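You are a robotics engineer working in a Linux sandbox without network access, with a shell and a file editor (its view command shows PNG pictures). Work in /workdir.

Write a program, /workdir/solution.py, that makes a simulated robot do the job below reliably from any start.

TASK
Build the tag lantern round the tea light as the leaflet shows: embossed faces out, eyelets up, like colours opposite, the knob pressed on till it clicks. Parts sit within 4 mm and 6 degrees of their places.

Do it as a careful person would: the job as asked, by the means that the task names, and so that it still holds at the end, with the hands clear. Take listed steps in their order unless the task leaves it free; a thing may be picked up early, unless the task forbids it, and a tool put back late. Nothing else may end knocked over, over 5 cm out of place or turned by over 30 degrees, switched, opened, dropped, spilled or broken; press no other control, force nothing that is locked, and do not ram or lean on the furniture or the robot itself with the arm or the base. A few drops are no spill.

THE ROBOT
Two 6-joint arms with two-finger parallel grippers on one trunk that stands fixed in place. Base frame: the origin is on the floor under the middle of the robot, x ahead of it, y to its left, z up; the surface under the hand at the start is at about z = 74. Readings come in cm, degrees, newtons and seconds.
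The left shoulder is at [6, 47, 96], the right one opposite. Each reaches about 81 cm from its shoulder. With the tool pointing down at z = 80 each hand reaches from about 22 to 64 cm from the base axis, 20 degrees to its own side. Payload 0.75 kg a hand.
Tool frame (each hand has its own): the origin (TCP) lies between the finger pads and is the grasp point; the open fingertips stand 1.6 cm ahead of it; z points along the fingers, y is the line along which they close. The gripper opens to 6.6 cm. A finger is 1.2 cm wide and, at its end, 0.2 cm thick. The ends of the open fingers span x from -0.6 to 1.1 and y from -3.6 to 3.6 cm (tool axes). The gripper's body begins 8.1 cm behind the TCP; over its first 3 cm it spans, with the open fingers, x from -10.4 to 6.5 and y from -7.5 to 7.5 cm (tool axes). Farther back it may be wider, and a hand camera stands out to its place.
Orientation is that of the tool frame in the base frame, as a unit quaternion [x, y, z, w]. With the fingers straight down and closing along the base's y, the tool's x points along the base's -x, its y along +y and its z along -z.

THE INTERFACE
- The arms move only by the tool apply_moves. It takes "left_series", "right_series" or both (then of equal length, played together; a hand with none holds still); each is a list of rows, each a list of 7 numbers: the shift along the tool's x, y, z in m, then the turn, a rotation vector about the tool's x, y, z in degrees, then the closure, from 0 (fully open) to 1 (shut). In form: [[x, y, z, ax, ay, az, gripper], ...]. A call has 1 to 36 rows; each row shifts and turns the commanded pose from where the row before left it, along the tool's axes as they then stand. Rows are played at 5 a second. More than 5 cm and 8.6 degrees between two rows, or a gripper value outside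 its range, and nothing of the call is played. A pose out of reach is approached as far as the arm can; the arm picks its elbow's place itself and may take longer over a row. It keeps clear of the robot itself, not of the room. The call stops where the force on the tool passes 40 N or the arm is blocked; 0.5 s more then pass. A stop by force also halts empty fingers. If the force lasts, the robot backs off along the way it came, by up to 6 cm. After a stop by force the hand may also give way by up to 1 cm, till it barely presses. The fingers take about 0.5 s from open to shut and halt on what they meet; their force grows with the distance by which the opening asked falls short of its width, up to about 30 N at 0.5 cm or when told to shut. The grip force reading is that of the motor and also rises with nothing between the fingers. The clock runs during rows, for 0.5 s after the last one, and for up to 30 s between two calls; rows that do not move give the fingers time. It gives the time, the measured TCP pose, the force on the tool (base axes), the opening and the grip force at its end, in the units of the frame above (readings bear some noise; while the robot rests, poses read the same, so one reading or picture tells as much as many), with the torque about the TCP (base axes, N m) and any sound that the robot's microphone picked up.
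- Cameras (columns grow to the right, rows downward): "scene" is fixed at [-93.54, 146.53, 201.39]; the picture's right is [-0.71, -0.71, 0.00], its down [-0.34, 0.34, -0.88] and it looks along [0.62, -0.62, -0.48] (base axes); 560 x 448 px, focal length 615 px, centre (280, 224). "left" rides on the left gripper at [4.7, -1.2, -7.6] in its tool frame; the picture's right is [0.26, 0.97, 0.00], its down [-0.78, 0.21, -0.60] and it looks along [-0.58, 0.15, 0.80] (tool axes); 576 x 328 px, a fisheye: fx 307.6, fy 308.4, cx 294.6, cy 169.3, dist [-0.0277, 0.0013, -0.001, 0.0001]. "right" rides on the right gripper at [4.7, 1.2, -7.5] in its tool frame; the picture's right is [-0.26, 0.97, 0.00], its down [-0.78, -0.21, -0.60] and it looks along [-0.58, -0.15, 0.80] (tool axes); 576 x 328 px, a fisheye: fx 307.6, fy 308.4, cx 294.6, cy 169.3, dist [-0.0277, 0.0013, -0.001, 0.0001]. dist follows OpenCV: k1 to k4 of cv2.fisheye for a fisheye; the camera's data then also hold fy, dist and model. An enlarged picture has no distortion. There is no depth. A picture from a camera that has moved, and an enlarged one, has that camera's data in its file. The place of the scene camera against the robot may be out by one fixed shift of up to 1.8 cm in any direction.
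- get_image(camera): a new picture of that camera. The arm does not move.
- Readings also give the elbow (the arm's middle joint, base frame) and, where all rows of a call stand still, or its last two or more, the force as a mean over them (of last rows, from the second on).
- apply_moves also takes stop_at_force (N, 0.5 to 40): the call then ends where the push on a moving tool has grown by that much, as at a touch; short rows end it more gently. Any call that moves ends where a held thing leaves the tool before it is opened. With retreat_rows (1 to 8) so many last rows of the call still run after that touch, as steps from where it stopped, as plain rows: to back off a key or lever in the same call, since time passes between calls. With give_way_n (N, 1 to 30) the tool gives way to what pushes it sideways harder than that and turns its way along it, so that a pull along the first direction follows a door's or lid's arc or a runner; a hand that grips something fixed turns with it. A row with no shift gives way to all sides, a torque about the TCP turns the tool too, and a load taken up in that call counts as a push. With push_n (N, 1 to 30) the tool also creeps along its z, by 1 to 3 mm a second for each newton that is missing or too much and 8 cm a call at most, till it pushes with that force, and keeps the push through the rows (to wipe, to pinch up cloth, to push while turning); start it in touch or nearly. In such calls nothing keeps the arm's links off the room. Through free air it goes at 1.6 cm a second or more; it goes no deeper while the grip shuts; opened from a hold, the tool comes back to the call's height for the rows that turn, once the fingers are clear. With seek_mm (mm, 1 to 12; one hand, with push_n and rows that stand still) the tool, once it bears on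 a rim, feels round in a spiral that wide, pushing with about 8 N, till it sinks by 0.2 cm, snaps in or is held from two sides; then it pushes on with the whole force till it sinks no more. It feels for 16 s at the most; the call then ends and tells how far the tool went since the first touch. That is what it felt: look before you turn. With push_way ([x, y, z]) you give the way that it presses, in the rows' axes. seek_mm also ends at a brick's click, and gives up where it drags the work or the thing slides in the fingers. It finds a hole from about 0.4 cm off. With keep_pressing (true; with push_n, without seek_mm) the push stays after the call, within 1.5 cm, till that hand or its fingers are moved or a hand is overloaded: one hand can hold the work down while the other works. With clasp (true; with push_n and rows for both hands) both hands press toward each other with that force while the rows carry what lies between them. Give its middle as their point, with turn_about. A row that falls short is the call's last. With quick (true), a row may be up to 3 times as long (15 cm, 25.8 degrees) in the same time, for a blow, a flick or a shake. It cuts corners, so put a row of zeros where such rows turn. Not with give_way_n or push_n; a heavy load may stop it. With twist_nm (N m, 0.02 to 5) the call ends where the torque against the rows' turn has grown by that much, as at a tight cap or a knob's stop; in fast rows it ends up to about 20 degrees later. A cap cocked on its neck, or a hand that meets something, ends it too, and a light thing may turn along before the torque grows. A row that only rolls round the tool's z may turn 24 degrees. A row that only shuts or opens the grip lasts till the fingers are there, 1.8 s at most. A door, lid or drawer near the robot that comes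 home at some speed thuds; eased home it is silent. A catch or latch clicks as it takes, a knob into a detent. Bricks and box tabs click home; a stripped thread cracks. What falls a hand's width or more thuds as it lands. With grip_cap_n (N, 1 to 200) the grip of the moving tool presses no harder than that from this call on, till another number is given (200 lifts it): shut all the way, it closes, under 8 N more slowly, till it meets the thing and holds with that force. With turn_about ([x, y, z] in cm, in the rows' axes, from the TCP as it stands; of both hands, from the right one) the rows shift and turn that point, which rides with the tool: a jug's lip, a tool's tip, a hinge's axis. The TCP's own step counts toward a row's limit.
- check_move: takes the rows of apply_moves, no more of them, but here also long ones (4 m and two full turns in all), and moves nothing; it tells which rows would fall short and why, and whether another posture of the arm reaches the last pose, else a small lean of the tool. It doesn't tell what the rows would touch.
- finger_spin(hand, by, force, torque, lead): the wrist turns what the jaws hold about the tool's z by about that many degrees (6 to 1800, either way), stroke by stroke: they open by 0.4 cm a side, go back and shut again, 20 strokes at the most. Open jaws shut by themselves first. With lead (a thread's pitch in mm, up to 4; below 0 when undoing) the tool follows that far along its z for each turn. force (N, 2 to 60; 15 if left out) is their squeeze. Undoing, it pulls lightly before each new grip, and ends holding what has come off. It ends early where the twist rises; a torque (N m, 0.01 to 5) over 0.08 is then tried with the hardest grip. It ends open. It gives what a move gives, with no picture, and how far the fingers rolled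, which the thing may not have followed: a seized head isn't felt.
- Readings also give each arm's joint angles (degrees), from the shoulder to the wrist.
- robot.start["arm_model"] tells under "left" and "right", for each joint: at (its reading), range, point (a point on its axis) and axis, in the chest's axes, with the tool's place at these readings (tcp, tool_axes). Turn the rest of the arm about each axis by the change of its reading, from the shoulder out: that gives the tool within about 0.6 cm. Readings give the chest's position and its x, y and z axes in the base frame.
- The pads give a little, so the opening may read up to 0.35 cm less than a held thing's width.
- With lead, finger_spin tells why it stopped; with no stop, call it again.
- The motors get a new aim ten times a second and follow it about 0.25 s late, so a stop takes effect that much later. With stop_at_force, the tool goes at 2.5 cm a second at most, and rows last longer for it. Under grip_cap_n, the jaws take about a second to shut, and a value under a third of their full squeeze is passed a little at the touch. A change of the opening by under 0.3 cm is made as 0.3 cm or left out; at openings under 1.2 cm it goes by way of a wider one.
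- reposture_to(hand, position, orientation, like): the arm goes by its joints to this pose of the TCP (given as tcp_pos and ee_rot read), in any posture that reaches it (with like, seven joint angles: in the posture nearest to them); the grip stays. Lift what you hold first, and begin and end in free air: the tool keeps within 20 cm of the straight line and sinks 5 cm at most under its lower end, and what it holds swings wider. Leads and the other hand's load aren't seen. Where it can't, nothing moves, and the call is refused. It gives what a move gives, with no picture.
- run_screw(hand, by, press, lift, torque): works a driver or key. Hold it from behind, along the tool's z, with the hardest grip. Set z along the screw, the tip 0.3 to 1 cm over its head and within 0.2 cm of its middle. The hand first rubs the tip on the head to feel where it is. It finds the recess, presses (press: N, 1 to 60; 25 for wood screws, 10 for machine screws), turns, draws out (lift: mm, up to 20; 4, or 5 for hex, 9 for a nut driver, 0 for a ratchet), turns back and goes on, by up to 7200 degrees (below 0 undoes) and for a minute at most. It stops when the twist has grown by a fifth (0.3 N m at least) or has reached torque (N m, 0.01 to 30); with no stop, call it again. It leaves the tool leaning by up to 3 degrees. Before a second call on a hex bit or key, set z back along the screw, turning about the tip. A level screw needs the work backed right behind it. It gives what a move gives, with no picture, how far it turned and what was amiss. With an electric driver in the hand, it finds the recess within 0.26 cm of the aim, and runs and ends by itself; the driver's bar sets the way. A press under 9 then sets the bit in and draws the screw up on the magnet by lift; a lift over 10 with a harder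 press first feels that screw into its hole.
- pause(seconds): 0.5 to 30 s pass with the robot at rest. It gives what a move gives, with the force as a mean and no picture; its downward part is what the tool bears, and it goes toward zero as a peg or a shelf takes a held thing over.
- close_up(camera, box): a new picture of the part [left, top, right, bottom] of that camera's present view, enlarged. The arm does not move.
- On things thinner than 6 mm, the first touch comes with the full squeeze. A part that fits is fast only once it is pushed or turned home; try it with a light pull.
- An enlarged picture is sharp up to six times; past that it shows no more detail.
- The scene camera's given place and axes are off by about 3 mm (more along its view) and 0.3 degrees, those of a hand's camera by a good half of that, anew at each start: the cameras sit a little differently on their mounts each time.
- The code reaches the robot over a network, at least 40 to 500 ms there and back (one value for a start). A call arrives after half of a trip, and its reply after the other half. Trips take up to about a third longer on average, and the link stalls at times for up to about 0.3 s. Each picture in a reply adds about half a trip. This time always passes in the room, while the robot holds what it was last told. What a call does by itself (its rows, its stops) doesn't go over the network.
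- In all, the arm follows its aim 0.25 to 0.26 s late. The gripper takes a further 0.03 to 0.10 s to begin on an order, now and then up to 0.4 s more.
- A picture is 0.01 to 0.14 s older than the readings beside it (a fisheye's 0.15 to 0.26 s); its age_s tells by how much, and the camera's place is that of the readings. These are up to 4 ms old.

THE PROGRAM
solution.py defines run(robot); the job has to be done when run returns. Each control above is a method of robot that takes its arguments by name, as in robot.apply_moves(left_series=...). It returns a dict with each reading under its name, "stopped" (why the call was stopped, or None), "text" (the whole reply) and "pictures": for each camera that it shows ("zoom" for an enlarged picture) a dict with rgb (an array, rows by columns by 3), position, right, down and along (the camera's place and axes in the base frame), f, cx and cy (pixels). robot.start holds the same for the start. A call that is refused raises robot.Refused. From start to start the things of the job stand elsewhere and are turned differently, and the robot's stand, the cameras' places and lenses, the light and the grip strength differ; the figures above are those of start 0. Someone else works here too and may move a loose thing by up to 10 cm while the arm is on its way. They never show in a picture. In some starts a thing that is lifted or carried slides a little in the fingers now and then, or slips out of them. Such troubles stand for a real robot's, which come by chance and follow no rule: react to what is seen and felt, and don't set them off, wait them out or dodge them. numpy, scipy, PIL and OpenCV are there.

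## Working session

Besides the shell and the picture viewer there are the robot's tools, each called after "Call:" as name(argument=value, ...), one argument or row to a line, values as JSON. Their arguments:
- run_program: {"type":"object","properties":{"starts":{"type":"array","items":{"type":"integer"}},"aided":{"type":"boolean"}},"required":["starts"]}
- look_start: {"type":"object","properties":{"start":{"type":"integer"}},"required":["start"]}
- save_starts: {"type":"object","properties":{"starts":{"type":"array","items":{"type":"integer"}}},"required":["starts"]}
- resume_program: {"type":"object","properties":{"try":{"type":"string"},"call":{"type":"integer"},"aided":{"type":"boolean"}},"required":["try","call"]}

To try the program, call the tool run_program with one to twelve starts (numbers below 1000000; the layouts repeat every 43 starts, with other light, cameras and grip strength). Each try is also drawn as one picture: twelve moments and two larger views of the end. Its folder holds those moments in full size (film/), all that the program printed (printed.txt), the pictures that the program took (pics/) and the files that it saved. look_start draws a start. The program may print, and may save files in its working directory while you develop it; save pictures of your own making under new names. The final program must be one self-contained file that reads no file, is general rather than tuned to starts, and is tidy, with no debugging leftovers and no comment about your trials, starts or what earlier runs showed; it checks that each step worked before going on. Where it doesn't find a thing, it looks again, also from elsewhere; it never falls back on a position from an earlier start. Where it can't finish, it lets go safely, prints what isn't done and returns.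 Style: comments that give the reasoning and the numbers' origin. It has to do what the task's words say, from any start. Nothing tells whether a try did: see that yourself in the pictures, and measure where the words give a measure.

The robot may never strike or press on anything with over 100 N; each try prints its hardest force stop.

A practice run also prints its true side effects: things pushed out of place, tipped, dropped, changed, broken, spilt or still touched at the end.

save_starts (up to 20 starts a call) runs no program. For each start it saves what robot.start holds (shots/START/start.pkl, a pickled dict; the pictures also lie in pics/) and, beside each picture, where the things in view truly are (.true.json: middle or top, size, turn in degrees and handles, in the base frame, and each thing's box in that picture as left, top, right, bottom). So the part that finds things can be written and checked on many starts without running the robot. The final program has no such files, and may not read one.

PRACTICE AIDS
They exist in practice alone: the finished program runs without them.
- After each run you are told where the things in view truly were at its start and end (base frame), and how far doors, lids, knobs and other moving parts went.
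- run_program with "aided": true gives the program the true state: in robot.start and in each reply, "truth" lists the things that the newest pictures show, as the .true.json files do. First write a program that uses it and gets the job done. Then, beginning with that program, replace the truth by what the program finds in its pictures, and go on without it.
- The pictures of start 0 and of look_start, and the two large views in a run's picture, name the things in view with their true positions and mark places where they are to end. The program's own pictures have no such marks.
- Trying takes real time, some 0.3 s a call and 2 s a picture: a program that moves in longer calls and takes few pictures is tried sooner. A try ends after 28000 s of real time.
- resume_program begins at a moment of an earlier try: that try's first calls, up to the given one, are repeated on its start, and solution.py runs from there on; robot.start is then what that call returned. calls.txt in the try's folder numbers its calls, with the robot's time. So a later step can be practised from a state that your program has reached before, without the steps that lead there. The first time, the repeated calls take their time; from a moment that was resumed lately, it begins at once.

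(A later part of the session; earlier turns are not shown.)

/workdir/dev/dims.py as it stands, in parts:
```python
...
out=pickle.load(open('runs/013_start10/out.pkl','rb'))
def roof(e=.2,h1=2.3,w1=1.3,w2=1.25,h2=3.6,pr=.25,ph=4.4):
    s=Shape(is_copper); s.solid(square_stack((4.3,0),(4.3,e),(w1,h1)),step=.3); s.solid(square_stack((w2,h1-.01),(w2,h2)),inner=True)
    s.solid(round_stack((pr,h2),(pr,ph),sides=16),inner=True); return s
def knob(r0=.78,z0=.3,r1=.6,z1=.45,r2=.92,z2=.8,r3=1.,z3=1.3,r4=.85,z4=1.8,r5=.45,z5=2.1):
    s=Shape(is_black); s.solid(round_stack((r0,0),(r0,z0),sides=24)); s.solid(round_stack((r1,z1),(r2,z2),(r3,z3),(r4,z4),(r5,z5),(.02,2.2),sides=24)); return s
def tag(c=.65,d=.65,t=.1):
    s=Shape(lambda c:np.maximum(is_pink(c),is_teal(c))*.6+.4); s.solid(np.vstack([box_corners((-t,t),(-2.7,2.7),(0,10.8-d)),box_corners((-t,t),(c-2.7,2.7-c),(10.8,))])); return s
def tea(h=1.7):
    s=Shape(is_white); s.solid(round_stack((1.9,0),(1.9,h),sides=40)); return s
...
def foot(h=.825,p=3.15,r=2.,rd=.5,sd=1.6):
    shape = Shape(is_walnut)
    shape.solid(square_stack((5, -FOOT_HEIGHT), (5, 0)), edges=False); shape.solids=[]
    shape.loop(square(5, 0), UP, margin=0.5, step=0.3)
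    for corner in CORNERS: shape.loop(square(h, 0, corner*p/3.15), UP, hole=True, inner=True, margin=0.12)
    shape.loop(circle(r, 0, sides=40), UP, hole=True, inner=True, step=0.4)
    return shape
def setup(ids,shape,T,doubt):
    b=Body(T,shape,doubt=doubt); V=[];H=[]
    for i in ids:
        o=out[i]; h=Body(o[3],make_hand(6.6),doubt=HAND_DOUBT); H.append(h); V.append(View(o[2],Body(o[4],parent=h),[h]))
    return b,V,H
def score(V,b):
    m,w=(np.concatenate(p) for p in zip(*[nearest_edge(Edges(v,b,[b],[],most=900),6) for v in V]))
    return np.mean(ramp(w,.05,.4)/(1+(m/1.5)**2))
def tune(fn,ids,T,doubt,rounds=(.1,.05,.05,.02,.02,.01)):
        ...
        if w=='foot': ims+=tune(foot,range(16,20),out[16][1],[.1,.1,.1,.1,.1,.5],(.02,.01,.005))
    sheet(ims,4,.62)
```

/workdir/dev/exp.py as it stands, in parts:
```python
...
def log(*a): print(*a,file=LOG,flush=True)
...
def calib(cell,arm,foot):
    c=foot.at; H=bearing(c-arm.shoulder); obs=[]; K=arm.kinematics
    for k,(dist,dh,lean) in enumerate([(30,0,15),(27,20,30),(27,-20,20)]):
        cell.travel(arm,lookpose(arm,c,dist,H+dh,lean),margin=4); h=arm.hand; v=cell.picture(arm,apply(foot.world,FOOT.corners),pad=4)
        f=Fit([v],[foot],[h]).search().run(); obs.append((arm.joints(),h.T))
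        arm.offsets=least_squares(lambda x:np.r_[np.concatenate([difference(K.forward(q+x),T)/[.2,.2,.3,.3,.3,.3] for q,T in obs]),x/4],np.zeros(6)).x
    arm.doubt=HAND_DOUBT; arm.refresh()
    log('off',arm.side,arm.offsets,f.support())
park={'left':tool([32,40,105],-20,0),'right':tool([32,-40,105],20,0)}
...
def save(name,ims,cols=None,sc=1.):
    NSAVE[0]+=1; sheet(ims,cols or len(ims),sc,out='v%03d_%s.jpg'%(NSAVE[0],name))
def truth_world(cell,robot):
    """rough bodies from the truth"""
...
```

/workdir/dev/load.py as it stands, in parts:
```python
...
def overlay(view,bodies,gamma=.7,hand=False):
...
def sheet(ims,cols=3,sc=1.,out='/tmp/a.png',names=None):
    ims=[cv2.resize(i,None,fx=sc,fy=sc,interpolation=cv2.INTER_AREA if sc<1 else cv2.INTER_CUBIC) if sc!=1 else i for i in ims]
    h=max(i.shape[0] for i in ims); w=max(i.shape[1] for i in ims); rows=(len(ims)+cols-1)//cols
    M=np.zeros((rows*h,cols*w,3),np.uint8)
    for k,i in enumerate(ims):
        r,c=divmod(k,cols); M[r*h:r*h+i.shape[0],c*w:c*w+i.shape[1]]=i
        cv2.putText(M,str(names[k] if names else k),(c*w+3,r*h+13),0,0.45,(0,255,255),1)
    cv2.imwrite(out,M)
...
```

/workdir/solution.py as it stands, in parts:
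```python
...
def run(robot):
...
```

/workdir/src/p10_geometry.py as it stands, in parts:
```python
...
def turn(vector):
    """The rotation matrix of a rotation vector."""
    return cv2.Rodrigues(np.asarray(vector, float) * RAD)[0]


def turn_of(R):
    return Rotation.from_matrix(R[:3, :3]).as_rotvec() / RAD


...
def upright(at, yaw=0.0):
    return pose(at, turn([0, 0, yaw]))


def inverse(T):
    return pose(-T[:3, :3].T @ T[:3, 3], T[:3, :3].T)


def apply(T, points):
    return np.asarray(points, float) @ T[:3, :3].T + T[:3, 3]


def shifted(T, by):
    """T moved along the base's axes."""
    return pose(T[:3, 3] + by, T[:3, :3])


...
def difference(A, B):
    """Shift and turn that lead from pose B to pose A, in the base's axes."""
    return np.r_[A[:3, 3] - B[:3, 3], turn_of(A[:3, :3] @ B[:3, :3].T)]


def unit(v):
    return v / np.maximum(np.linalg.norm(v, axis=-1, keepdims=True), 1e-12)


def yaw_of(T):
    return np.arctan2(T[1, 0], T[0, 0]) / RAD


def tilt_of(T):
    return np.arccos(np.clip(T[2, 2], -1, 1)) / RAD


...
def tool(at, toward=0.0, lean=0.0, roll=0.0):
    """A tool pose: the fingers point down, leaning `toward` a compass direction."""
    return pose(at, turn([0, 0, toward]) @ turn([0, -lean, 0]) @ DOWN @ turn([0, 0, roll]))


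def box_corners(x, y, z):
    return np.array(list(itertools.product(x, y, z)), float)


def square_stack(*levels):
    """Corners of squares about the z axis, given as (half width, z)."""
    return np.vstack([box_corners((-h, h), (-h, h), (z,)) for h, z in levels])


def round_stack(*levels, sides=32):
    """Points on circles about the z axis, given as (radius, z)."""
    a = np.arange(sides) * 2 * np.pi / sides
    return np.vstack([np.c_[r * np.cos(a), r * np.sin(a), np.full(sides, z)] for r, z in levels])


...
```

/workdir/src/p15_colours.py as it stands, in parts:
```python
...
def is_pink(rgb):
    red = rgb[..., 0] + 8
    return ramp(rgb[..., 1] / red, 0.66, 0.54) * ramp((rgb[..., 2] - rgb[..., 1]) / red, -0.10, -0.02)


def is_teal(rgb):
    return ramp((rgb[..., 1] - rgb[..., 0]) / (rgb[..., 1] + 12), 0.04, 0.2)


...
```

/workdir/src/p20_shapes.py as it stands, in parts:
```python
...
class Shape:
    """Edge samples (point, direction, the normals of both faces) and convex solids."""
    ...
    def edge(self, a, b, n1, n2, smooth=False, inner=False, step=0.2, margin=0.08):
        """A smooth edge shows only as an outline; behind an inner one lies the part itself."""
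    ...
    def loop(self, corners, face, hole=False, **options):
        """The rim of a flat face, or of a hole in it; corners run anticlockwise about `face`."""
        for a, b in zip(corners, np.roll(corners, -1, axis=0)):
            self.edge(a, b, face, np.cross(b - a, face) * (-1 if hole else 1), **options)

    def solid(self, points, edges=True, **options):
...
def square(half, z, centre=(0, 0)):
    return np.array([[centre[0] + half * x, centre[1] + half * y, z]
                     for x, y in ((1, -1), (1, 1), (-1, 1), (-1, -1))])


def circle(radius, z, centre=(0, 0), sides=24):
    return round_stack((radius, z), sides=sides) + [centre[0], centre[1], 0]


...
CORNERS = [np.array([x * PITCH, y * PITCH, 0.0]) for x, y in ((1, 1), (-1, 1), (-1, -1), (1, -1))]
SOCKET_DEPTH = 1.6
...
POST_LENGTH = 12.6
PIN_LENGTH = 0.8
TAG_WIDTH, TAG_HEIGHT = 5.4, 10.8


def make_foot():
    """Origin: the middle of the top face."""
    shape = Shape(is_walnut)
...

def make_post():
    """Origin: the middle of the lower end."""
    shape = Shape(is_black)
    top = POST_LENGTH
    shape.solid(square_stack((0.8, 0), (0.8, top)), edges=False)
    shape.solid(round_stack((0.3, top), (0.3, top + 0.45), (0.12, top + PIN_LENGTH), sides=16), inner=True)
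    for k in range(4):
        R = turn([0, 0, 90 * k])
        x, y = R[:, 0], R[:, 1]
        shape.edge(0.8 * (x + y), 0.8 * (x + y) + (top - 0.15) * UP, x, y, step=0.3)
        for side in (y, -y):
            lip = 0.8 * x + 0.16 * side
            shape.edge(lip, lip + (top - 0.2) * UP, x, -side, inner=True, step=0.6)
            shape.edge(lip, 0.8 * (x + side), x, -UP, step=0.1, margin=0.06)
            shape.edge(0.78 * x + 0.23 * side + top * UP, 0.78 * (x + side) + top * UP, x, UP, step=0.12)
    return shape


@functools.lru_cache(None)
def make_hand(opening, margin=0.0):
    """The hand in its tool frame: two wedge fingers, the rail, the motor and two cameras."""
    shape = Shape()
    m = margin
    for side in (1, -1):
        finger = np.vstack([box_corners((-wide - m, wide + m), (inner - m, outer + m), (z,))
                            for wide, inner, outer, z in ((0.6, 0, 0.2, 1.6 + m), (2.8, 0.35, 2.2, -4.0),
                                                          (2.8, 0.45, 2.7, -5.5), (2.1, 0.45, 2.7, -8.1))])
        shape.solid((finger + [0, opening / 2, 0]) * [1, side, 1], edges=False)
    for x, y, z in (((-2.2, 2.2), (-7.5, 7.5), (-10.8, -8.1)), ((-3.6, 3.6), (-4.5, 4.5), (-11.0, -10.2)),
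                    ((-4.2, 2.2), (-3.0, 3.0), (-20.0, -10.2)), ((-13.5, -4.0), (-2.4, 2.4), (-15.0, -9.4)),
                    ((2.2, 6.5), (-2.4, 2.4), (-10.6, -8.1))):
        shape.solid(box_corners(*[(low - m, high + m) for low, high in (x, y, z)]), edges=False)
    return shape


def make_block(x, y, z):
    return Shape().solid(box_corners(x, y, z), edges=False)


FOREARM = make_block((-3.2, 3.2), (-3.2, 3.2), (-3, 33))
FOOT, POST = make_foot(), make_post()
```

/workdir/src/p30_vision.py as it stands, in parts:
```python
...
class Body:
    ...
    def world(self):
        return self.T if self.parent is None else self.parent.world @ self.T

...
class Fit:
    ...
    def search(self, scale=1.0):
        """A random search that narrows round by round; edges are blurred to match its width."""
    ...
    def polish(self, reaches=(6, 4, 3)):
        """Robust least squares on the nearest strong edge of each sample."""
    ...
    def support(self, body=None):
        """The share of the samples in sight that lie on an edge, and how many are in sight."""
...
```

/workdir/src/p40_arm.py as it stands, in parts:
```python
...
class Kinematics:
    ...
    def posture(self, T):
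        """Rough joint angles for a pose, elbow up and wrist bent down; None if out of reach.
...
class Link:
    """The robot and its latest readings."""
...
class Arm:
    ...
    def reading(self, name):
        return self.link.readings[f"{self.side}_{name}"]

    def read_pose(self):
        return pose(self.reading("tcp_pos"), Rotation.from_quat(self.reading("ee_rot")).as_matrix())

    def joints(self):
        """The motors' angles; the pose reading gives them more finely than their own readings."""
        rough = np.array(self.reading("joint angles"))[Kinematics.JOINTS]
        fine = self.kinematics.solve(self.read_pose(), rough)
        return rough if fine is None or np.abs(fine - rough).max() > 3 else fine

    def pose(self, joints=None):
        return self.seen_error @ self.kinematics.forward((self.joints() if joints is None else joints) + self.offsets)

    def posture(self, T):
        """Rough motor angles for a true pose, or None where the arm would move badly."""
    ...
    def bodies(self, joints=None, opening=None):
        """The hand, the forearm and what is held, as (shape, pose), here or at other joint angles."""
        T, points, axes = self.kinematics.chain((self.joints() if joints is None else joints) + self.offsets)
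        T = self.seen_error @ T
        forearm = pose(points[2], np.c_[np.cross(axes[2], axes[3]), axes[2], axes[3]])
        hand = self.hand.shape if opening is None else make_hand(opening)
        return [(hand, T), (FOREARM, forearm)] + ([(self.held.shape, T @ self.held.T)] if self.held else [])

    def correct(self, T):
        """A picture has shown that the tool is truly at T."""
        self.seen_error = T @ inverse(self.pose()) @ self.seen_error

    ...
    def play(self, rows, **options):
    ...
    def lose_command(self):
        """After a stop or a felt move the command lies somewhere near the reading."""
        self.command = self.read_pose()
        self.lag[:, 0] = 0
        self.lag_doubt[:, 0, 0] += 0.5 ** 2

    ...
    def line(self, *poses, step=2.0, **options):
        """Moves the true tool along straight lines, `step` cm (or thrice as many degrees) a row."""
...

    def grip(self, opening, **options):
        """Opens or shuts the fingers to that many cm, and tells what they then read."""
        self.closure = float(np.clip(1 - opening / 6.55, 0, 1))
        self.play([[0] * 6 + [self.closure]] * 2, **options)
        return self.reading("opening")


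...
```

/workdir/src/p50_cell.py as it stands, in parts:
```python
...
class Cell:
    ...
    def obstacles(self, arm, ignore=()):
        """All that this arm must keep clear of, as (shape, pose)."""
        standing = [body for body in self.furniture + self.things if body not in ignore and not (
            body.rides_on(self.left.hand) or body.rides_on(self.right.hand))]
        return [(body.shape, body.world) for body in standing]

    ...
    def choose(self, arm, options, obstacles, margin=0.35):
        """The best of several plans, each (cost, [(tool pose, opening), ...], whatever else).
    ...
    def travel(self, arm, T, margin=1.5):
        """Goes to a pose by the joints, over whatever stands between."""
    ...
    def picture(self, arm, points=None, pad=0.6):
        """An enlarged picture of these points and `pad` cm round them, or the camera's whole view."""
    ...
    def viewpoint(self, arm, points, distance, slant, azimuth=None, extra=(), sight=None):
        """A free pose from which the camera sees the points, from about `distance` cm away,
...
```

View /tmp/a.png

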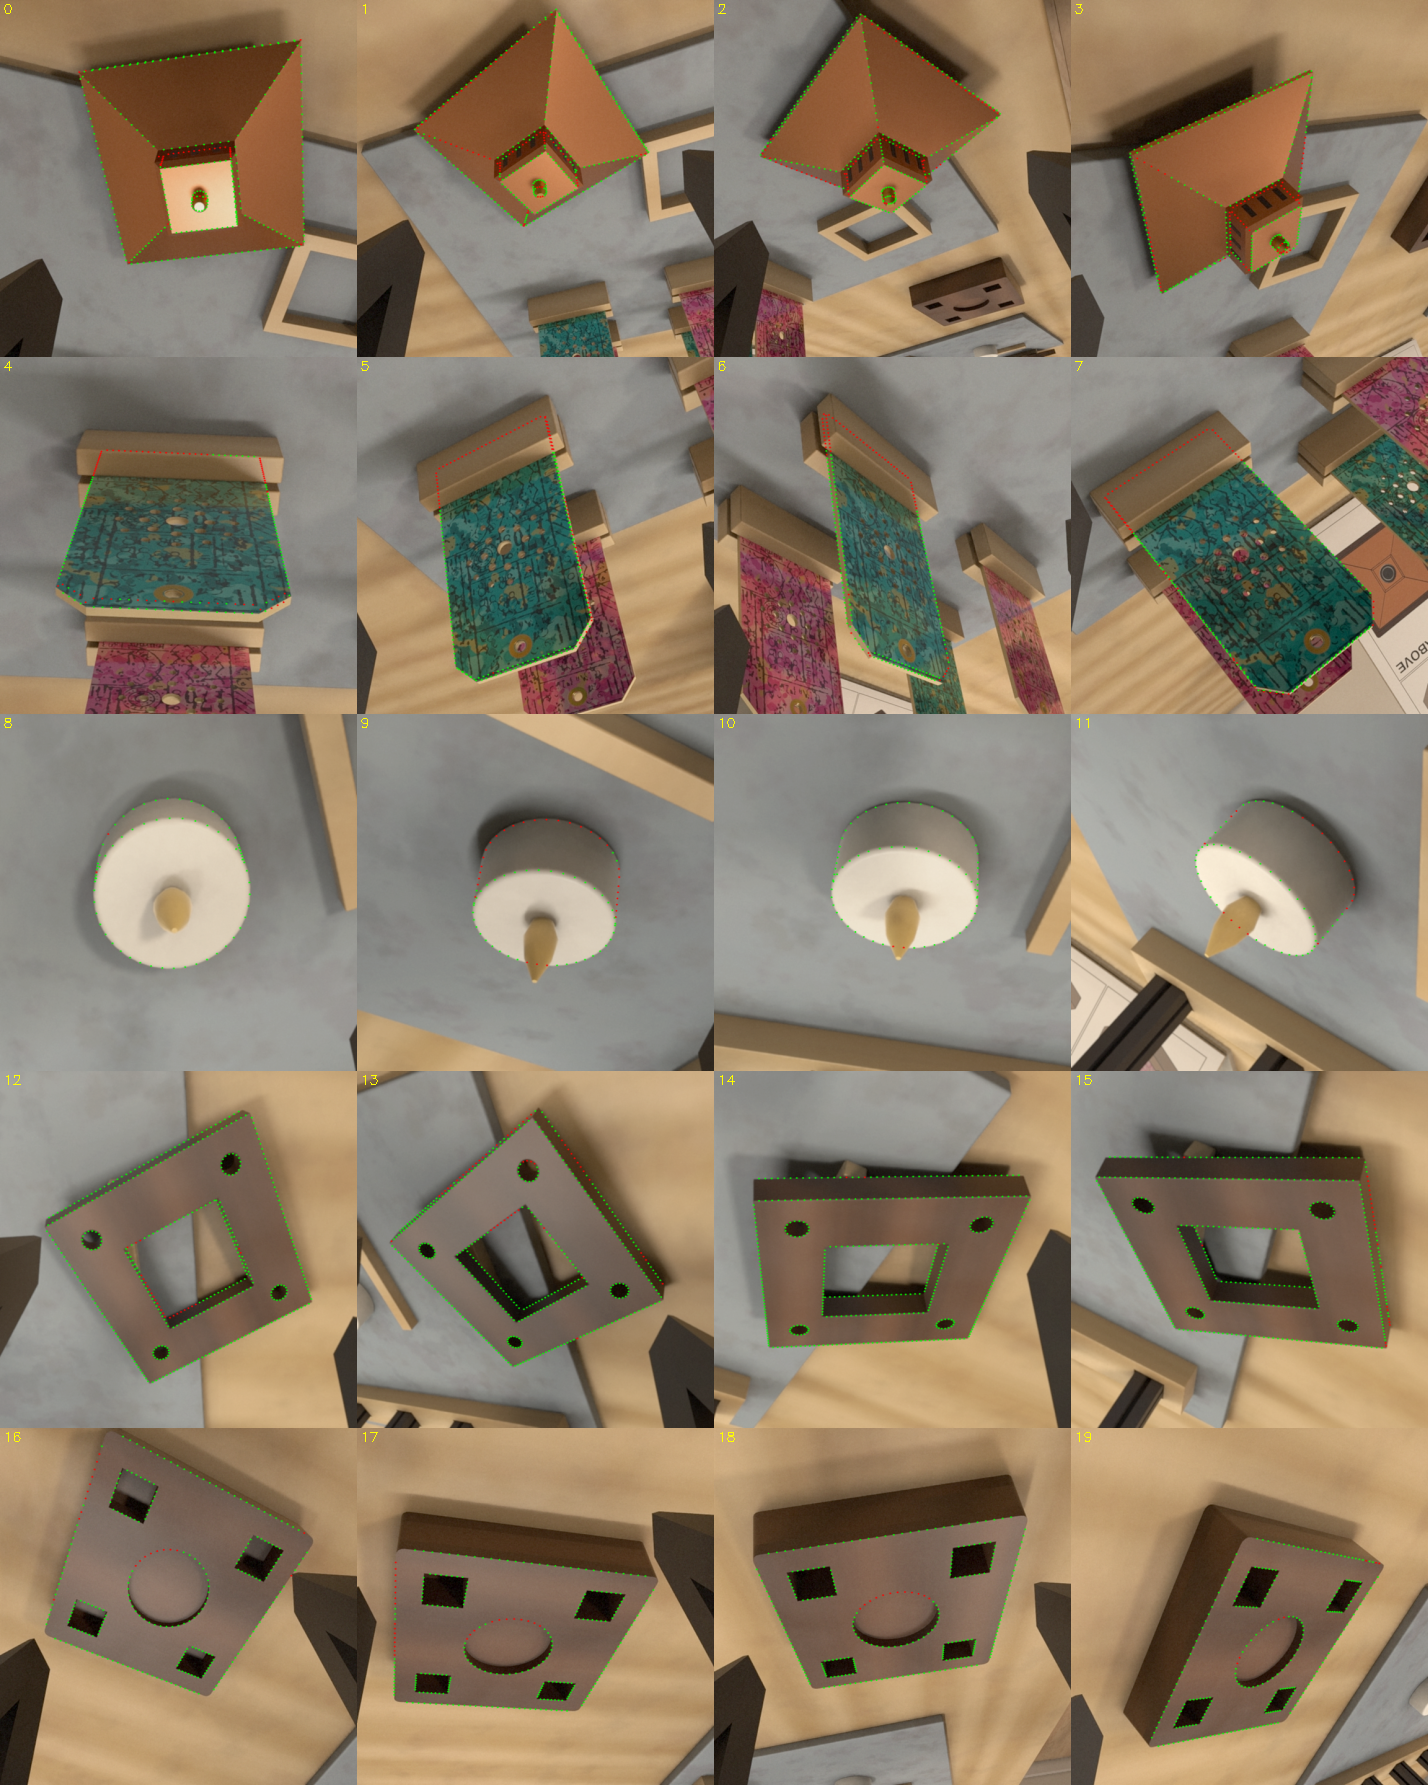

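```bash
cd /workdir && python - <<'E'
s=open('dev/dims.py').read()
s=s.replace("def roof(e=.2,h1=2.3,w1=1.3,w2=1.25,h2=3.6,pr=.25,ph=4.4)","def roof(e=.2,h1=2.1,w1=1.45,w2=1.3,h2=3.6,pr=.28,ph=4.4)").replace("square_stack((w2,h1-.01),(w2,h2))","square_stack((w1,h1-.01),(w2,h2))")
s=s.replace("""def tea(""","""def tag(c=.7,d=.7,t=.1):
    s=Shape(lambda c:np.maximum(is_pink(c),is_teal(c))); s.solid(np.vstack([box_corners((-t,t),(-2.7,2.7),(0,10.8-d)),box_corners((-t,t),(c-2.7,2.7-c),(10.8,))]),edges=False)
    P=np.array([[t,2.7,2.3],[t,2.7,10.8-d],[t,2.7-c,10.8],[t,c-2.7,10.8],[t,-2.7,10.8-d],[t,-2.7,2.3]])
    for a,b in zip(P,P[1:]): s.edge(a,b,[1,0,0],np.cross(b-a,[1,0,0])*.05+[-1,0,0])
    return s
def post(top=12.6,g=.16,g2=.23,pr=.3,p1=.45,pr2=.12,gd=.44):
    shape = Shape(is_black)
    shape.solid(square_stack((0.8, 0), (0.8, top)), edges=False)
    shape.solid(round_stack((pr, top), (pr, top + p1), (pr2, 13.4), sides=16), inner=True)
    for k in range(4):
        R = turn([0, 0, 90 * k]); x, y = R[:, 0], R[:, 1]
        shape.edge(0.8 * (x + y)+1.5*UP, 0.8 * (x + y) + (top - 0.15) * UP, x, y, step=0.6)
        for side in (y, -y):
            lip = 0.8 * x + g * side
            shape.edge(lip+1.5*UP, lip + (top - 0.3) * UP, x, -side, inner=True, step=0.6)
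            shape.edge(0.8 * x + g2 * side + top * UP, 0.8 * (x + side) + top * UP, x, UP, step=0.06,margin=.03)
            shape.edge(0.8 * x + g2 * side + top * UP, .45*x + g2*side + top * UP, -side, UP, step=0.06,margin=.03,inner=True)
    return shape
def tea(""")
s=s.replace("    sheet(ims,4,.62)","        if w=='post': ims+=tune(post,range(28,32),out[28][1],[.1,.1,.1,.5,.5,1],(.04,.02,.01))\n    sheet(ims,4,.62)")
open('dev/dims.py','w').write(s)
E
python - <<'E'
import sys; sys.path.insert(0,'/workdir/dev')
import os; os.chdir('/workdir')
from dims import *
for ky in range(0,360,45):
    b,V,H=setup(range(4,8),knob(),pose(out[4][1][:3,3],turn([0,0,ky])@turn([0,90,0]))@pose([0,0,-1.1]),[.3,.3,.3,10,10,0])
    for v,h in zip(V,H): Fit([v],[b],[h]).search(1.5).run()
    print(ky,score(V,b))
E
```

```text
0 0.15992811999721332
45 0.17604298650063846
90 0.24267123631596013
135 0.18218570554451674
180 0.19906638201123145
225 0.1907579361588853
270 0.1861439887882042
315 0.12351152168883775
```

```bash
cd /workdir && KY=80 timeout 550 python dev/dims.py roof tag post knob
```

```text
roof {'e': 0.18, 'h1': 1.95, 'w1': 1.47, 'w2': 1.3, 'h2': 3.58, 'pr': 0.3, 'ph': 4.12} 0.7990762502258618 [ 33.52 -32.18  75.82] 1.2550288334602304
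tag {'c': 0.79, 'd': 0.7, 't': 0.1} 0.7780345508587471 [ 49.16 -33.99  74.8 ] 0.5444935314323918
post {'top': 12.58, 'g': 0.16, 'g2': 0.24, 'pr': 0.36, 'p1': 0.48, 'pr2': 0.15, 'gd': 0.45} 0.8172732415018564 [57.11 16.98 74.9 ] 0.3860594042858956
knob {'r0': 0.78, 'z0': 0.285, 'r1': 0.45, 'z1': 0.45, 'r2': 0.92, 'z2': 0.68, 'r3': 1.06, 'z3': 1.3, 'r4': 0.85, 'z4': 1.8, 'r5': 0.465, 'z5': 2.1} 0.36928154140304476 [ 41.74 -49.33  74.79] 57.571764260134394
```

View /tmp/a.png

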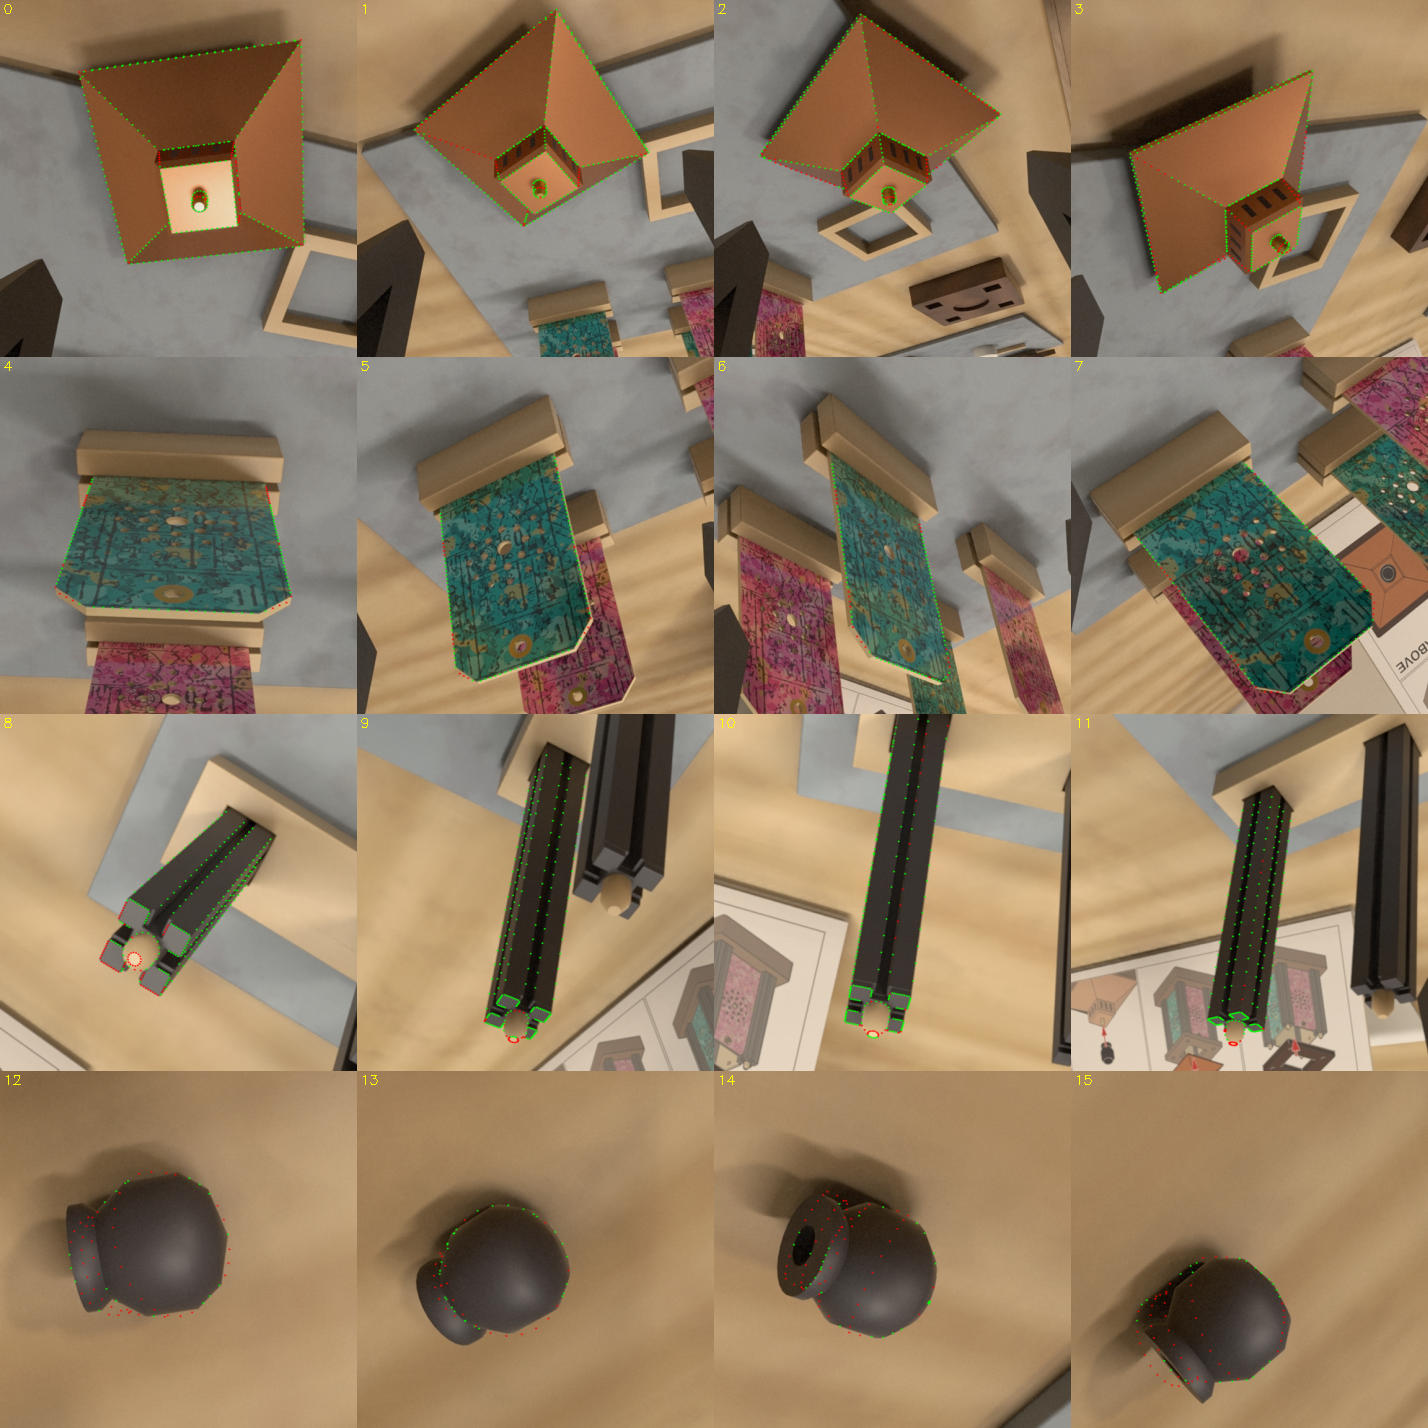

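```bash
cd /workdir && python - <<'E'
p='src/p20_shapes.py'; s=open(p).read()
a=s.index('def make_post():'); b=s.index('@functools.lru_cache')
s=s[:a]+'''def make_post():
    """Origin: the middle of the lower end. A groove 0.32 wide runs down each face."""
    shape = Shape(is_black)
    top = POST_LENGTH
    shape.solid(square_stack((0.8, 0), (0.8, top)), edges=False)
    shape.solid(round_stack((0.35, top), (0.35, top + 0.5), (0.15, top + PIN_LENGTH), sides=8), edges=False)
    for k in range(4):
        x, y, _ = turn([0, 0, 90 * k]).T
        shape.edge(0.8 * (x + y), 0.8 * (x + y) + (top - 0.15) * UP, x, y, step=0.3)
        for side in (y, -y):
            lip, mouth = 0.8 * x + 0.16 * side, 0.8 * x + 0.24 * side + top * UP
            shape.edge(lip, lip + (top - 0.3) * UP, x, -side, inner=True, step=0.7)
            shape.edge(lip, 0.8 * (x + side), x, -UP, step=0.08, margin=0.05)
            shape.edge(mouth, 0.8 * (x + side) + top * UP, x, UP, step=0.1, margin=0.04)
            shape.edge(mouth, mouth - 0.35 * x, -side, UP, inner=True, step=0.1, margin=0.04)
    return shape


def make_tag(colour):
    """Origin: the middle of the lower edge; the embossed, coloured face looks along +x."""
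    shape = Shape(colour)
    y, z = TAG_WIDTH / 2, TAG_HEIGHT
    face = np.array([[0.1, y, 0], [0.1, y, z - 0.73], [0.1, y - 0.73, z],
                     [0.1, 0.73 - y, z], [0.1, -y, z - 0.73], [0.1, -y, 0]])
    shape.solid(np.vstack([face, face * [-1, 1, 1]]), edges=False)
    for a, b in zip(face, np.roll(face, -1, axis=0)):
        # Only the coloured face's rim counts: the card's bare back is the colour of the table.
        shape.edge(a, b, (1, 0, 0), 0.05 * unit(np.cross(b - a, (1, 0, 0))) - (1, 0, 0))
    return shape


def make_tea_light():
    """Origin: the middle of the underside."""
    shape = Shape(is_white).solid(round_stack((1.9, 0), (1.9, 1.65), sides=40))
    return shape.solid(round_stack((0.3, 1.65), (0.42, 2.3), (0.05, 3.6), sides=8), edges=False)


def make_frame():
    """Origin: the middle of the underside."""
    shape = Shape(is_walnut)
    for k in range(4):
        shape.solid(box_corners((2.2, 4.5), (-4.5, 4.5), (0, FRAME_HEIGHT)) @ turn([0, 0, 90 * k]), edges=False)
    for z, way in ((FRAME_HEIGHT, 1), (0, -1)):
        shape.loop(square(4.5, z)[::way], way * UP, step=0.3)
        shape.loop(square(2.2, z)[::way], way * UP, hole=True, inner=True, step=0.3)
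    for corner in CORNERS:
        shape.loop(circle(0.4, FRAME_HEIGHT, corner, sides=12), UP, hole=True, inner=True)
    return shape


def make_roof():
    """Origin: the middle of the eaves' underside; below it the spigot, above the cupola and its pin."""
    shape = Shape(is_copper)
    shape.solid(square_stack((4.3, 0), (4.3, 0.2), (1.47, 1.97)), step=0.3)
    shape.solid(square_stack((1.47, 1.96), (1.3, CUPOLA_TOP)), inner=True, step=0.15)
    shape.solid(round_stack((0.3, CUPOLA_TOP), (0.3, CUPOLA_TOP + 0.55), sides=12), inner=True)
    return shape.solid(square_stack((2.1, -SPIGOT_DEPTH), (2.1, 0)), edges=False)


'''+s[b:]
s=s.replace("TAG_WIDTH, TAG_HEIGHT = 5.4, 10.8\n","TAG_WIDTH, TAG_HEIGHT = 5.4, 10.8\nFRAME_HEIGHT = 1.0\nSPIGOT_DEPTH = 1.0\nCUPOLA_TOP = 3.6\n")
s=s.replace("FOOT, POST = make_foot(), make_post()","FOOT, POST, TEA_LIGHT, FRAME, ROOF = make_foot(), make_post(), make_tea_light(), make_frame(), make_roof()\nPINK_TAG, TEAL_TAG = make_tag(is_pink), make_tag(is_teal)")
open(p,'w').write(s)
p='src/p40_arm.py'; s=open(p).read()
s=s.replace('''    def grip(self, opening''','''    def settle(self, T, within=0.04, tries=8, point=(0, 0, 0)):
        """Repeats a short move until that point of the tool is `within` so many cm of its aim."""
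        for _ in range(tries):
            if np.abs(apply(self.pose(), point) - apply(T, point)).max() < within:
                break
            self.line(T)

    def grip(self, opening''')
open(p,'w').write(s)
E
cat >> dev/exp.py <<'E'
def see(cell,arms,targets,free,points,name=None,wide=True):
    V=[]
    for a,P in zip(arms,points): V.append(cell.picture(a,P))
    F=Fit(V,targets,free)
    if wide: F.run()
    else: F.search(.3).polish()
    for a in arms:
        if a.hand in free: a.correct(a.hand.T)
    if name: save(name,[overlay(v,targets) for v in V])
    return F
def post_grasps(post,socket):
    for k,lean,j in itertools.product(range(4),(0,10,20,30,40,50),range(4)):
        G=tool([0,0,POST_LENGTH-3.0],90*k,lean); P=post.world@G; Q=socket@upright((0,0,0),90*j)
        yield (abs(lean-LEAN)/40,[(P,3.6),(shifted(P,[0,0,6.5]),3.6),(Q@G,3.0),(shifted(Q@G,[0,0,6.5]),3.0)],G,j)
LEAN=20
def pick_post(cell,arm,post,socket):
    (P,H,Q,QH),G,j=cell.choose(arm,post_grasps(post,socket),cell.obstacles(arm,[post]))
    arm.grip(3.6); cell.travel(arm,H); post.doubt=np.array([.3,.3,.1,.7,.7,3])
    top=lambda: apply(post.world,square_stack((.8,5),(.8,13.4)))
    F=see(cell,[arm],[post],[post,arm.hand],[top()]); arm.line(shifted(post.world@G,[0,0,2.5]))
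    post.doubt*=.3; F=see(cell,[arm],[post],[post,arm.hand],[top()],'pick'); log('pick',F.support(),post.at,yaw_of(post.T),tilt_of(post.T))
    arm.line(post.world@G); arm.settle(post.world@G,.1); log('grip',arm.grip(0),arm.reading('contact_force'))
    post.T=inverse(G); post.parent=arm.hand; arm.held=post; post.doubt=np.array([.2,.2,.2,1.5,1.5,1.5])
    arm.line(shifted(arm.pose(),[0,0,2.5]),step=.8,free=False); arm.line(shifted(arm.pose(),[0,0,4]))
    return j
E
cat > solution.py <<'E'
import sys; sys.path.insert(0,'/workdir/dev')
from exp import *
def run(robot):
    cell=Cell(robot); L,R=cell.left,cell.right; W=truth_world(cell,robot); foot=W['foot']
    cell.travel(R,park['right']); calib(cell,L,foot); cell.travel(L,park['left']); calib(cell,R,foot); cell.travel(R,park['right'])
    posts=sorted(W['posts'],key=lambda b:b.at[1]); foot.doubt=np.array([.2,.2,.02,.05,.05,1.5])
    order=sorted(CORNERS,key=lambda c:-np.linalg.norm(apply(foot.world,c)-L.shoulder))
    for n,(post,corner) in enumerate(zip(posts,order)):
        j=pick_post(cell,L,post,foot.world@pose(corner-[0,0,SOCKET_DEPTH]))
        goal=lambda h,dx=(0,0): foot.world@upright(corner+[*dx,h],90*j)@inverse(post.T)
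        cell.travel(L,goal(4)); L.line(goal(1.2))
        pts=apply(foot.world,square_stack((.8,0),(.8,1.5))+corner)
        cell.travel(R,cell.viewpoint(R,pts,20,55,extra=L.bodies(),sight=cell.obstacles(R,[foot])+L.bodies()[:2]))
        def measure(name=None,wide=True):
            P=np.vstack([apply(foot.world,square(5,0)),apply(post.world,square(.8,7))])
            F=see(cell,[R,R],[foot,post],[foot,post,R.hand],[P,apply(foot.world,square_stack((1.5,0),(1.5,2.5))+corner)],name,wide)
            e=inverse(foot.world@upright(corner,90*j))@post.world
            log(n,name,'post in socket',e[:3,3],turn_of(e),'sup',np.array(F.support(post)),np.array(F.support(foot)),'sig',F.sigma[6:12],'foot',foot.at,round(yaw_of(foot.T),1),'F',L.reading('contact_force'))
            return e
        measure('hover'); L.line(goal(.4)); L.settle(goal(.4),.05,point=post.T[:3,3]); measure('low')
        off=[(0,0),(.15,0),(.15,.15),(0,-.3)][n]
        L.settle(goal(.2,off),.04,point=post.T[:3,3]); measure('low2')
        down=L.read_pose()[:3,:3].T@[0,0,-1]
        r=L.play([[0]*6+[1]]*2,push_n=6,seek_mm=4,push_way=[float(x) for x in down]); log(r['text'][:600]); L.lose_command()
        post.doubt*=1; e=measure('seek')
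        if e[2,3]>-.5: L.line(shifted(L.pose(),[0,0,1]),free=False); log('fail'); break
        L.grip(3.0); post.T=inverse(foot.world)@post.world; post.parent=foot; L.held=None
        L.line(shifted(L.pose(),[0,0,6.5])); cell.travel(R,park['right'])
E
```

```text
(no output)
```

Call:
run_program(
  starts=[10],
  aided=true,
)

```text
start 10: the program crashed; ended at 137 s after 60 calls; force stops 1, the hardest at 40 N; side effects: none; picture: runs/014_start10/film.png
truly, at the start (base frame, cm): lantern foot middle [38.7, -4.3, 75.1], turned 88.0 degrees; battery tea light middle [45.5, 23.1, 76.6], turned 59.0 degrees; grooved post middle [56.0, 34.8, 81.5], turned -86.0 degrees; grooved post middle [56.4, 28.8, 81.5], turned -86.0 degrees; grooved post middle [56.8, 22.8, 81.5], turned -86.0 degrees; grooved post middle [57.2, 16.9, 81.5], turned -86.0 degrees; pink pierced tag middle [49.0, -23.0, 80.2], turned -90.0 degrees; teal pierced tag middle [49.0, -34.0, 80.2], turned -90.0 degrees; pink pierced tag middle [55.0, -34.0, 80.2], turned -90.0 degrees; teal pierced tag middle [55.0, -23.0, 80.2], turned -90.0 degrees; lantern top frame middle [42.4, 37.7, 75.6], turned -155.0 degrees; copper roof middle [33.8, -32.2, 77.5], turned -159.0 degrees; roof knob middle [42.0, -48.1, 75.0], turned -8.0 degrees; lantern tag board middle [45.0, -28.5, 75.5], turned -90.0 degrees; lantern post board middle [48.1, 25.3, 75.1], turned -86.0 degrees; lantern leaflet middle [76.7, -5.0, 87.3], turned -92.0 degrees
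truly, at the end (base frame, cm): lantern foot middle [38.7, -4.3, 75.1], turned 88.0 degrees; battery tea light middle [59.2, 33.4, 76.6], turned 44.0 degrees; grooved post middle [72.7, 42.0, 81.5], turned -101.0 degrees; grooved post middle [72.7, 35.2, 81.9], turned -102.0 degrees; grooved post middle [70.5, 30.2, 81.5], turned -101.0 degrees; grooved post middle [41.5, -7.6, 77.0], turned 142.0 degrees; pink pierced tag middle [49.0, -23.0, 80.2], turned -90.0 degrees; teal pierced tag middle [49.0, -34.0, 80.2], turned -90.0 degrees; pink pierced tag middle [55.0, -34.0, 80.2], turned -90.0 degrees; teal pierced tag middle [55.0, -23.0, 80.2], turned -90.0 degrees; lantern top frame middle [55.3, 49.0, 75.5], turned -86.0 degrees; copper roof middle [33.8, -32.2, 77.5], turned -159.0 degrees; roof knob middle [42.0, -48.1, 75.0], turned -8.0 degrees; lantern tag board middle [45.0, -28.5, 75.5], turned -90.0 degrees; lantern leaflet middle [76.7, -5.0, 87.3], turned -92.0 degrees
Traceback (most recent call last):
  File "solution.py", line 28, in run
    L.line(shifted(L.pose(),[0,0,6.5])); cell.travel(R,park['right'])
                                         ~~~~~~~~~~~^^^^^^^^^^^^^^^^^
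  File "/workdir/src/p50_cell.py", line 85, in travel
    raise Trouble(f"the {arm.side} arm has no free way to {np.round(T[:3, 3])}")
load.Trouble: the right arm has no free way to [ 32. -40. 105.]
```

```bash
cd /workdir && cat runs/014_start10/log.txt; ls runs/014_start10; cat runs/014_start10/calls.txt | tail -42 | cut -c1-200
```

```text
off left [ 0.61  0.34 -0.61 -1.85  0.95  0.37] (0.937470922048402, 260)
off right [-2.11  0.83 -1.53  2.98  3.9  -4.52] (0.9550207932790121, 260)
pick (0.8605963196818588, 165) [57.18 16.84 74.78] -86.02894617632501 0.12941213986435013
grip 1.54 [6.1, -2.6, -0.5]
0 hover post in socket [-7.85  9.8  -1.46] [ 54.46   0.49 -99.09] sup [  0.88 136.  ] [  0.94 384.  ] sig [0.11 0.18 0.13 1.44 0.33 0.73] foot [38.57 -4.4  76.2 ] 87.9 F [6.5, -3.7, -1.8]
0 low post in socket [-1.47  1.17 -0.26] [0.6  1.32 1.57] sup [  0.02 174.  ] [  0.97 322.  ] sig [0.19 0.13 0.2  0.65 1.44 1.23] foot [38.61 -4.24 76.2 ] 87.5 F [11.0, 6.3, -5.8]
0 low2 post in socket [-0.68  0.62  0.04] [-0.64  0.39  0.4 ] sup [  0.03 252.  ] [  0.97 304.  ] sig [0.16 0.13 0.14 0.55 1.38 1.05] foot [38.58 -4.11 76.2 ] 87.5 F [1.7, 3.0, -1.1]
time_s: 133.7
left_tcp_pos: [41.32, -9.0, 79.9]
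left_ee_rot: [0.689, 0.665, -0.21, 0.197]
left_contact_force: [-0.8, 0.8, 3.4]
left_mean force: [0.44, 2.31, 3.13]
left_ft_torque: [0.14, 0.03, 0.01]
left_opening: 1.47
left_grasp_force: 32.8
left_joint angles: [51.5, 60.1, 0.0, 47.8, 28.6, 49.4, -55.0]
left_elbow: [24.0, 24.3, 105.8]
right_tcp_pos: [39.63, -15.55, 85.02]
right_ee_rot: [-0.602, 0.759, 0.136, 0.206]
right_contact_force: [-0.4, 0.1, 0.8]
right_mean force: [-1.05, -2.42, -0.31]
right_ft_torque: [-0.04, -0.01, 0.08]
right_opening: 6.59
right_grasp_force: 0.0
right_joint angles: [36.1
0 seek post in socket [ 1.73 -0.53 -6.12] [ 0.47 -1.64 -2.62] sup [  0.11 269.  ] [  0.84 161.  ] sig [0.14 0.13 0.11 0.38 0.91 1.27] foot [38.44 -4.02 76.2 ] 87.5 F [-0.8, 0.8, 3.4]
calls.txt
film
film.png
log.txt
pics
printed.txt
solution.py
v001_pick.jpg
v002_hover.jpg
v003_low.jpg
v004_low2.jpg
v005_seek.jpg
19 49.5 s apply_moves
20 49.6 s close_up
21 50.9 s apply_moves
22 51.9 s apply_moves
23 52.8 s apply_moves
24 53.8 s apply_moves
25 55.0 s apply_moves
26 56.6 s apply_moves
27 58.0 s apply_moves
28 65.9 s apply_moves
29 68.9 s apply_moves
30 71.1 s apply_moves
31 77.3 s apply_moves
32 82.0 s apply_moves
33 82.1 s close_up
34 82.2 s close_up
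35 88.5 s apply_moves
36 94.5 s apply_moves
37 98.9 s apply_moves
38 103.0 s apply_moves
39 108.0 s apply_moves
40 109.2 s apply_moves
41 110.2 s apply_moves
42 111.3 s apply_moves
43 112.3 s apply_moves
44 112.4 s close_up
45 112.5 s close_up
46 113.6 s apply_moves
47 114.6 s apply_moves
48 115.6 s apply_moves
49 116.6 s apply_moves
50 117.6 s apply_moves
51 118.6 s apply_moves
52 119.8 s apply_moves
53 120.8 s apply_moves
54 120.9 s close_up
55 121.0 s close_up
56 133.7 s apply_moves
57 133.8 s close_up
58 133.9 s close_up
59 135.2 s apply_moves
60 136.8 s apply_moves
```

View /workdir/runs/014_start10/film.png

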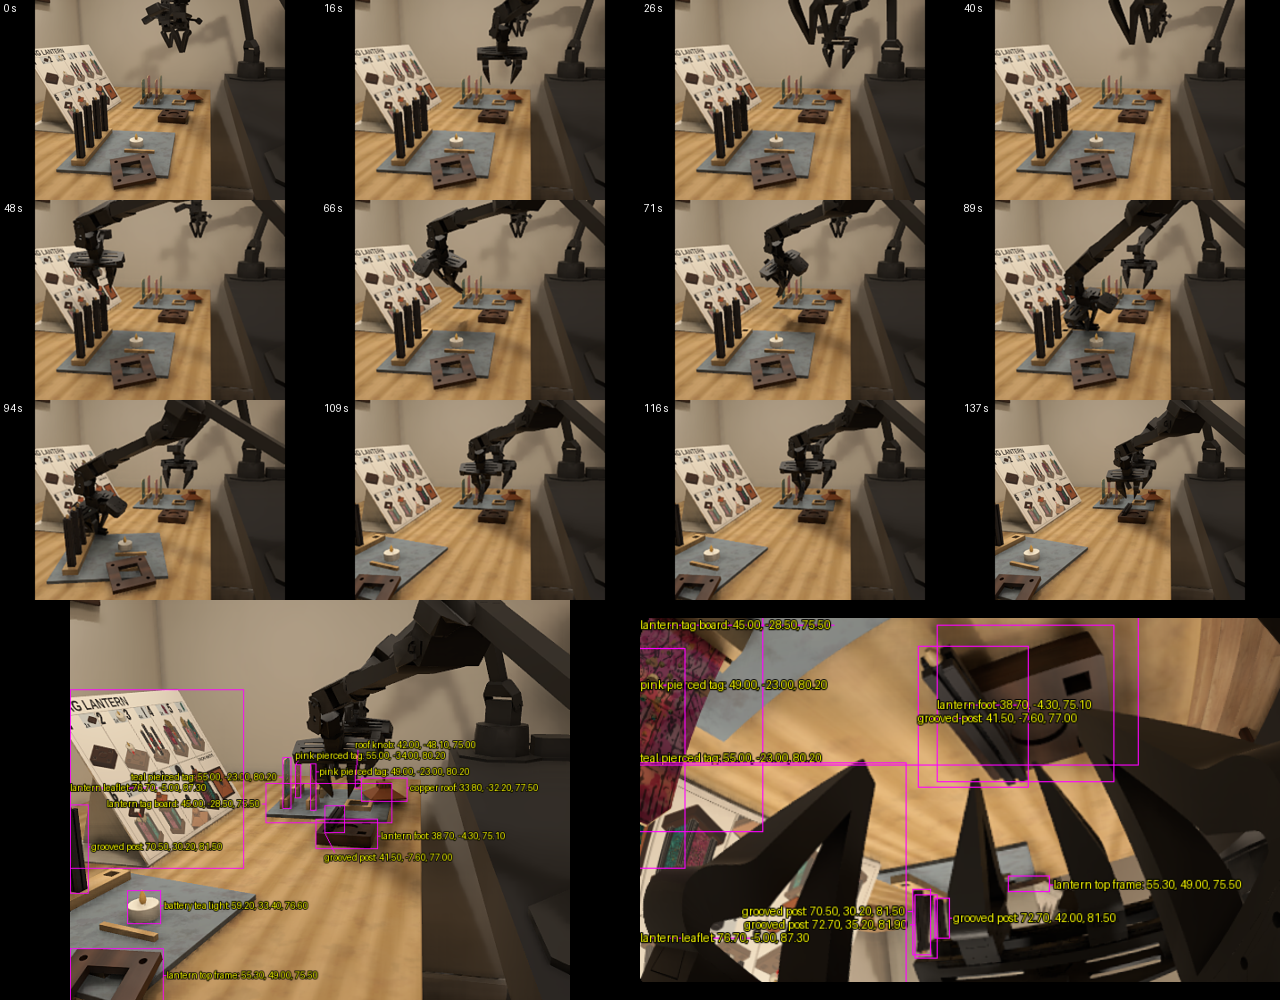

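```bash
cd /workdir && cat >> dev/exp.py <<'E'
CALLS=open('moves.txt','w'); NC=[0]
_call=Link.call
def call(self,control,**kw):
    NC[0]+=1; r=_call(self,control,**kw)
    if 'time_s' in r:
        side='left' if 'left_series' in kw else 'right'
        print(NC[0],control,side,len(kw.get(side+'_series',[])),{k:v for k,v in kw.items() if 'series' not in k},'t',r['time_s'],r[side+'_tcp_pos'],'q',r[side+'_joint angles'],'F',r[side+'_contact_force'],'op',r[side+'_opening'],'STOP '+str(r['stopped']) if r['stopped'] else '',[l for l in r['text'].split('\n') if not l.startswith(('time_s','left_','right_','chest','truth'))],file=CALLS,flush=True)
    return r
Link.call=call
E
python - <<'E'
s=open('/workdir/solution.py').read()
s=s.replace("        cell.travel(L,goal(4)); L.line(goal(1.2))","        log(L.joints(),L.posture(goal(4)),j); cell.travel(L,goal(4)); log(difference(L.pose(),goal(4))); return; L.line(goal(1.2))")
open('/workdir/solution.py','w').write(s)
E
```

```text
(no output)
```

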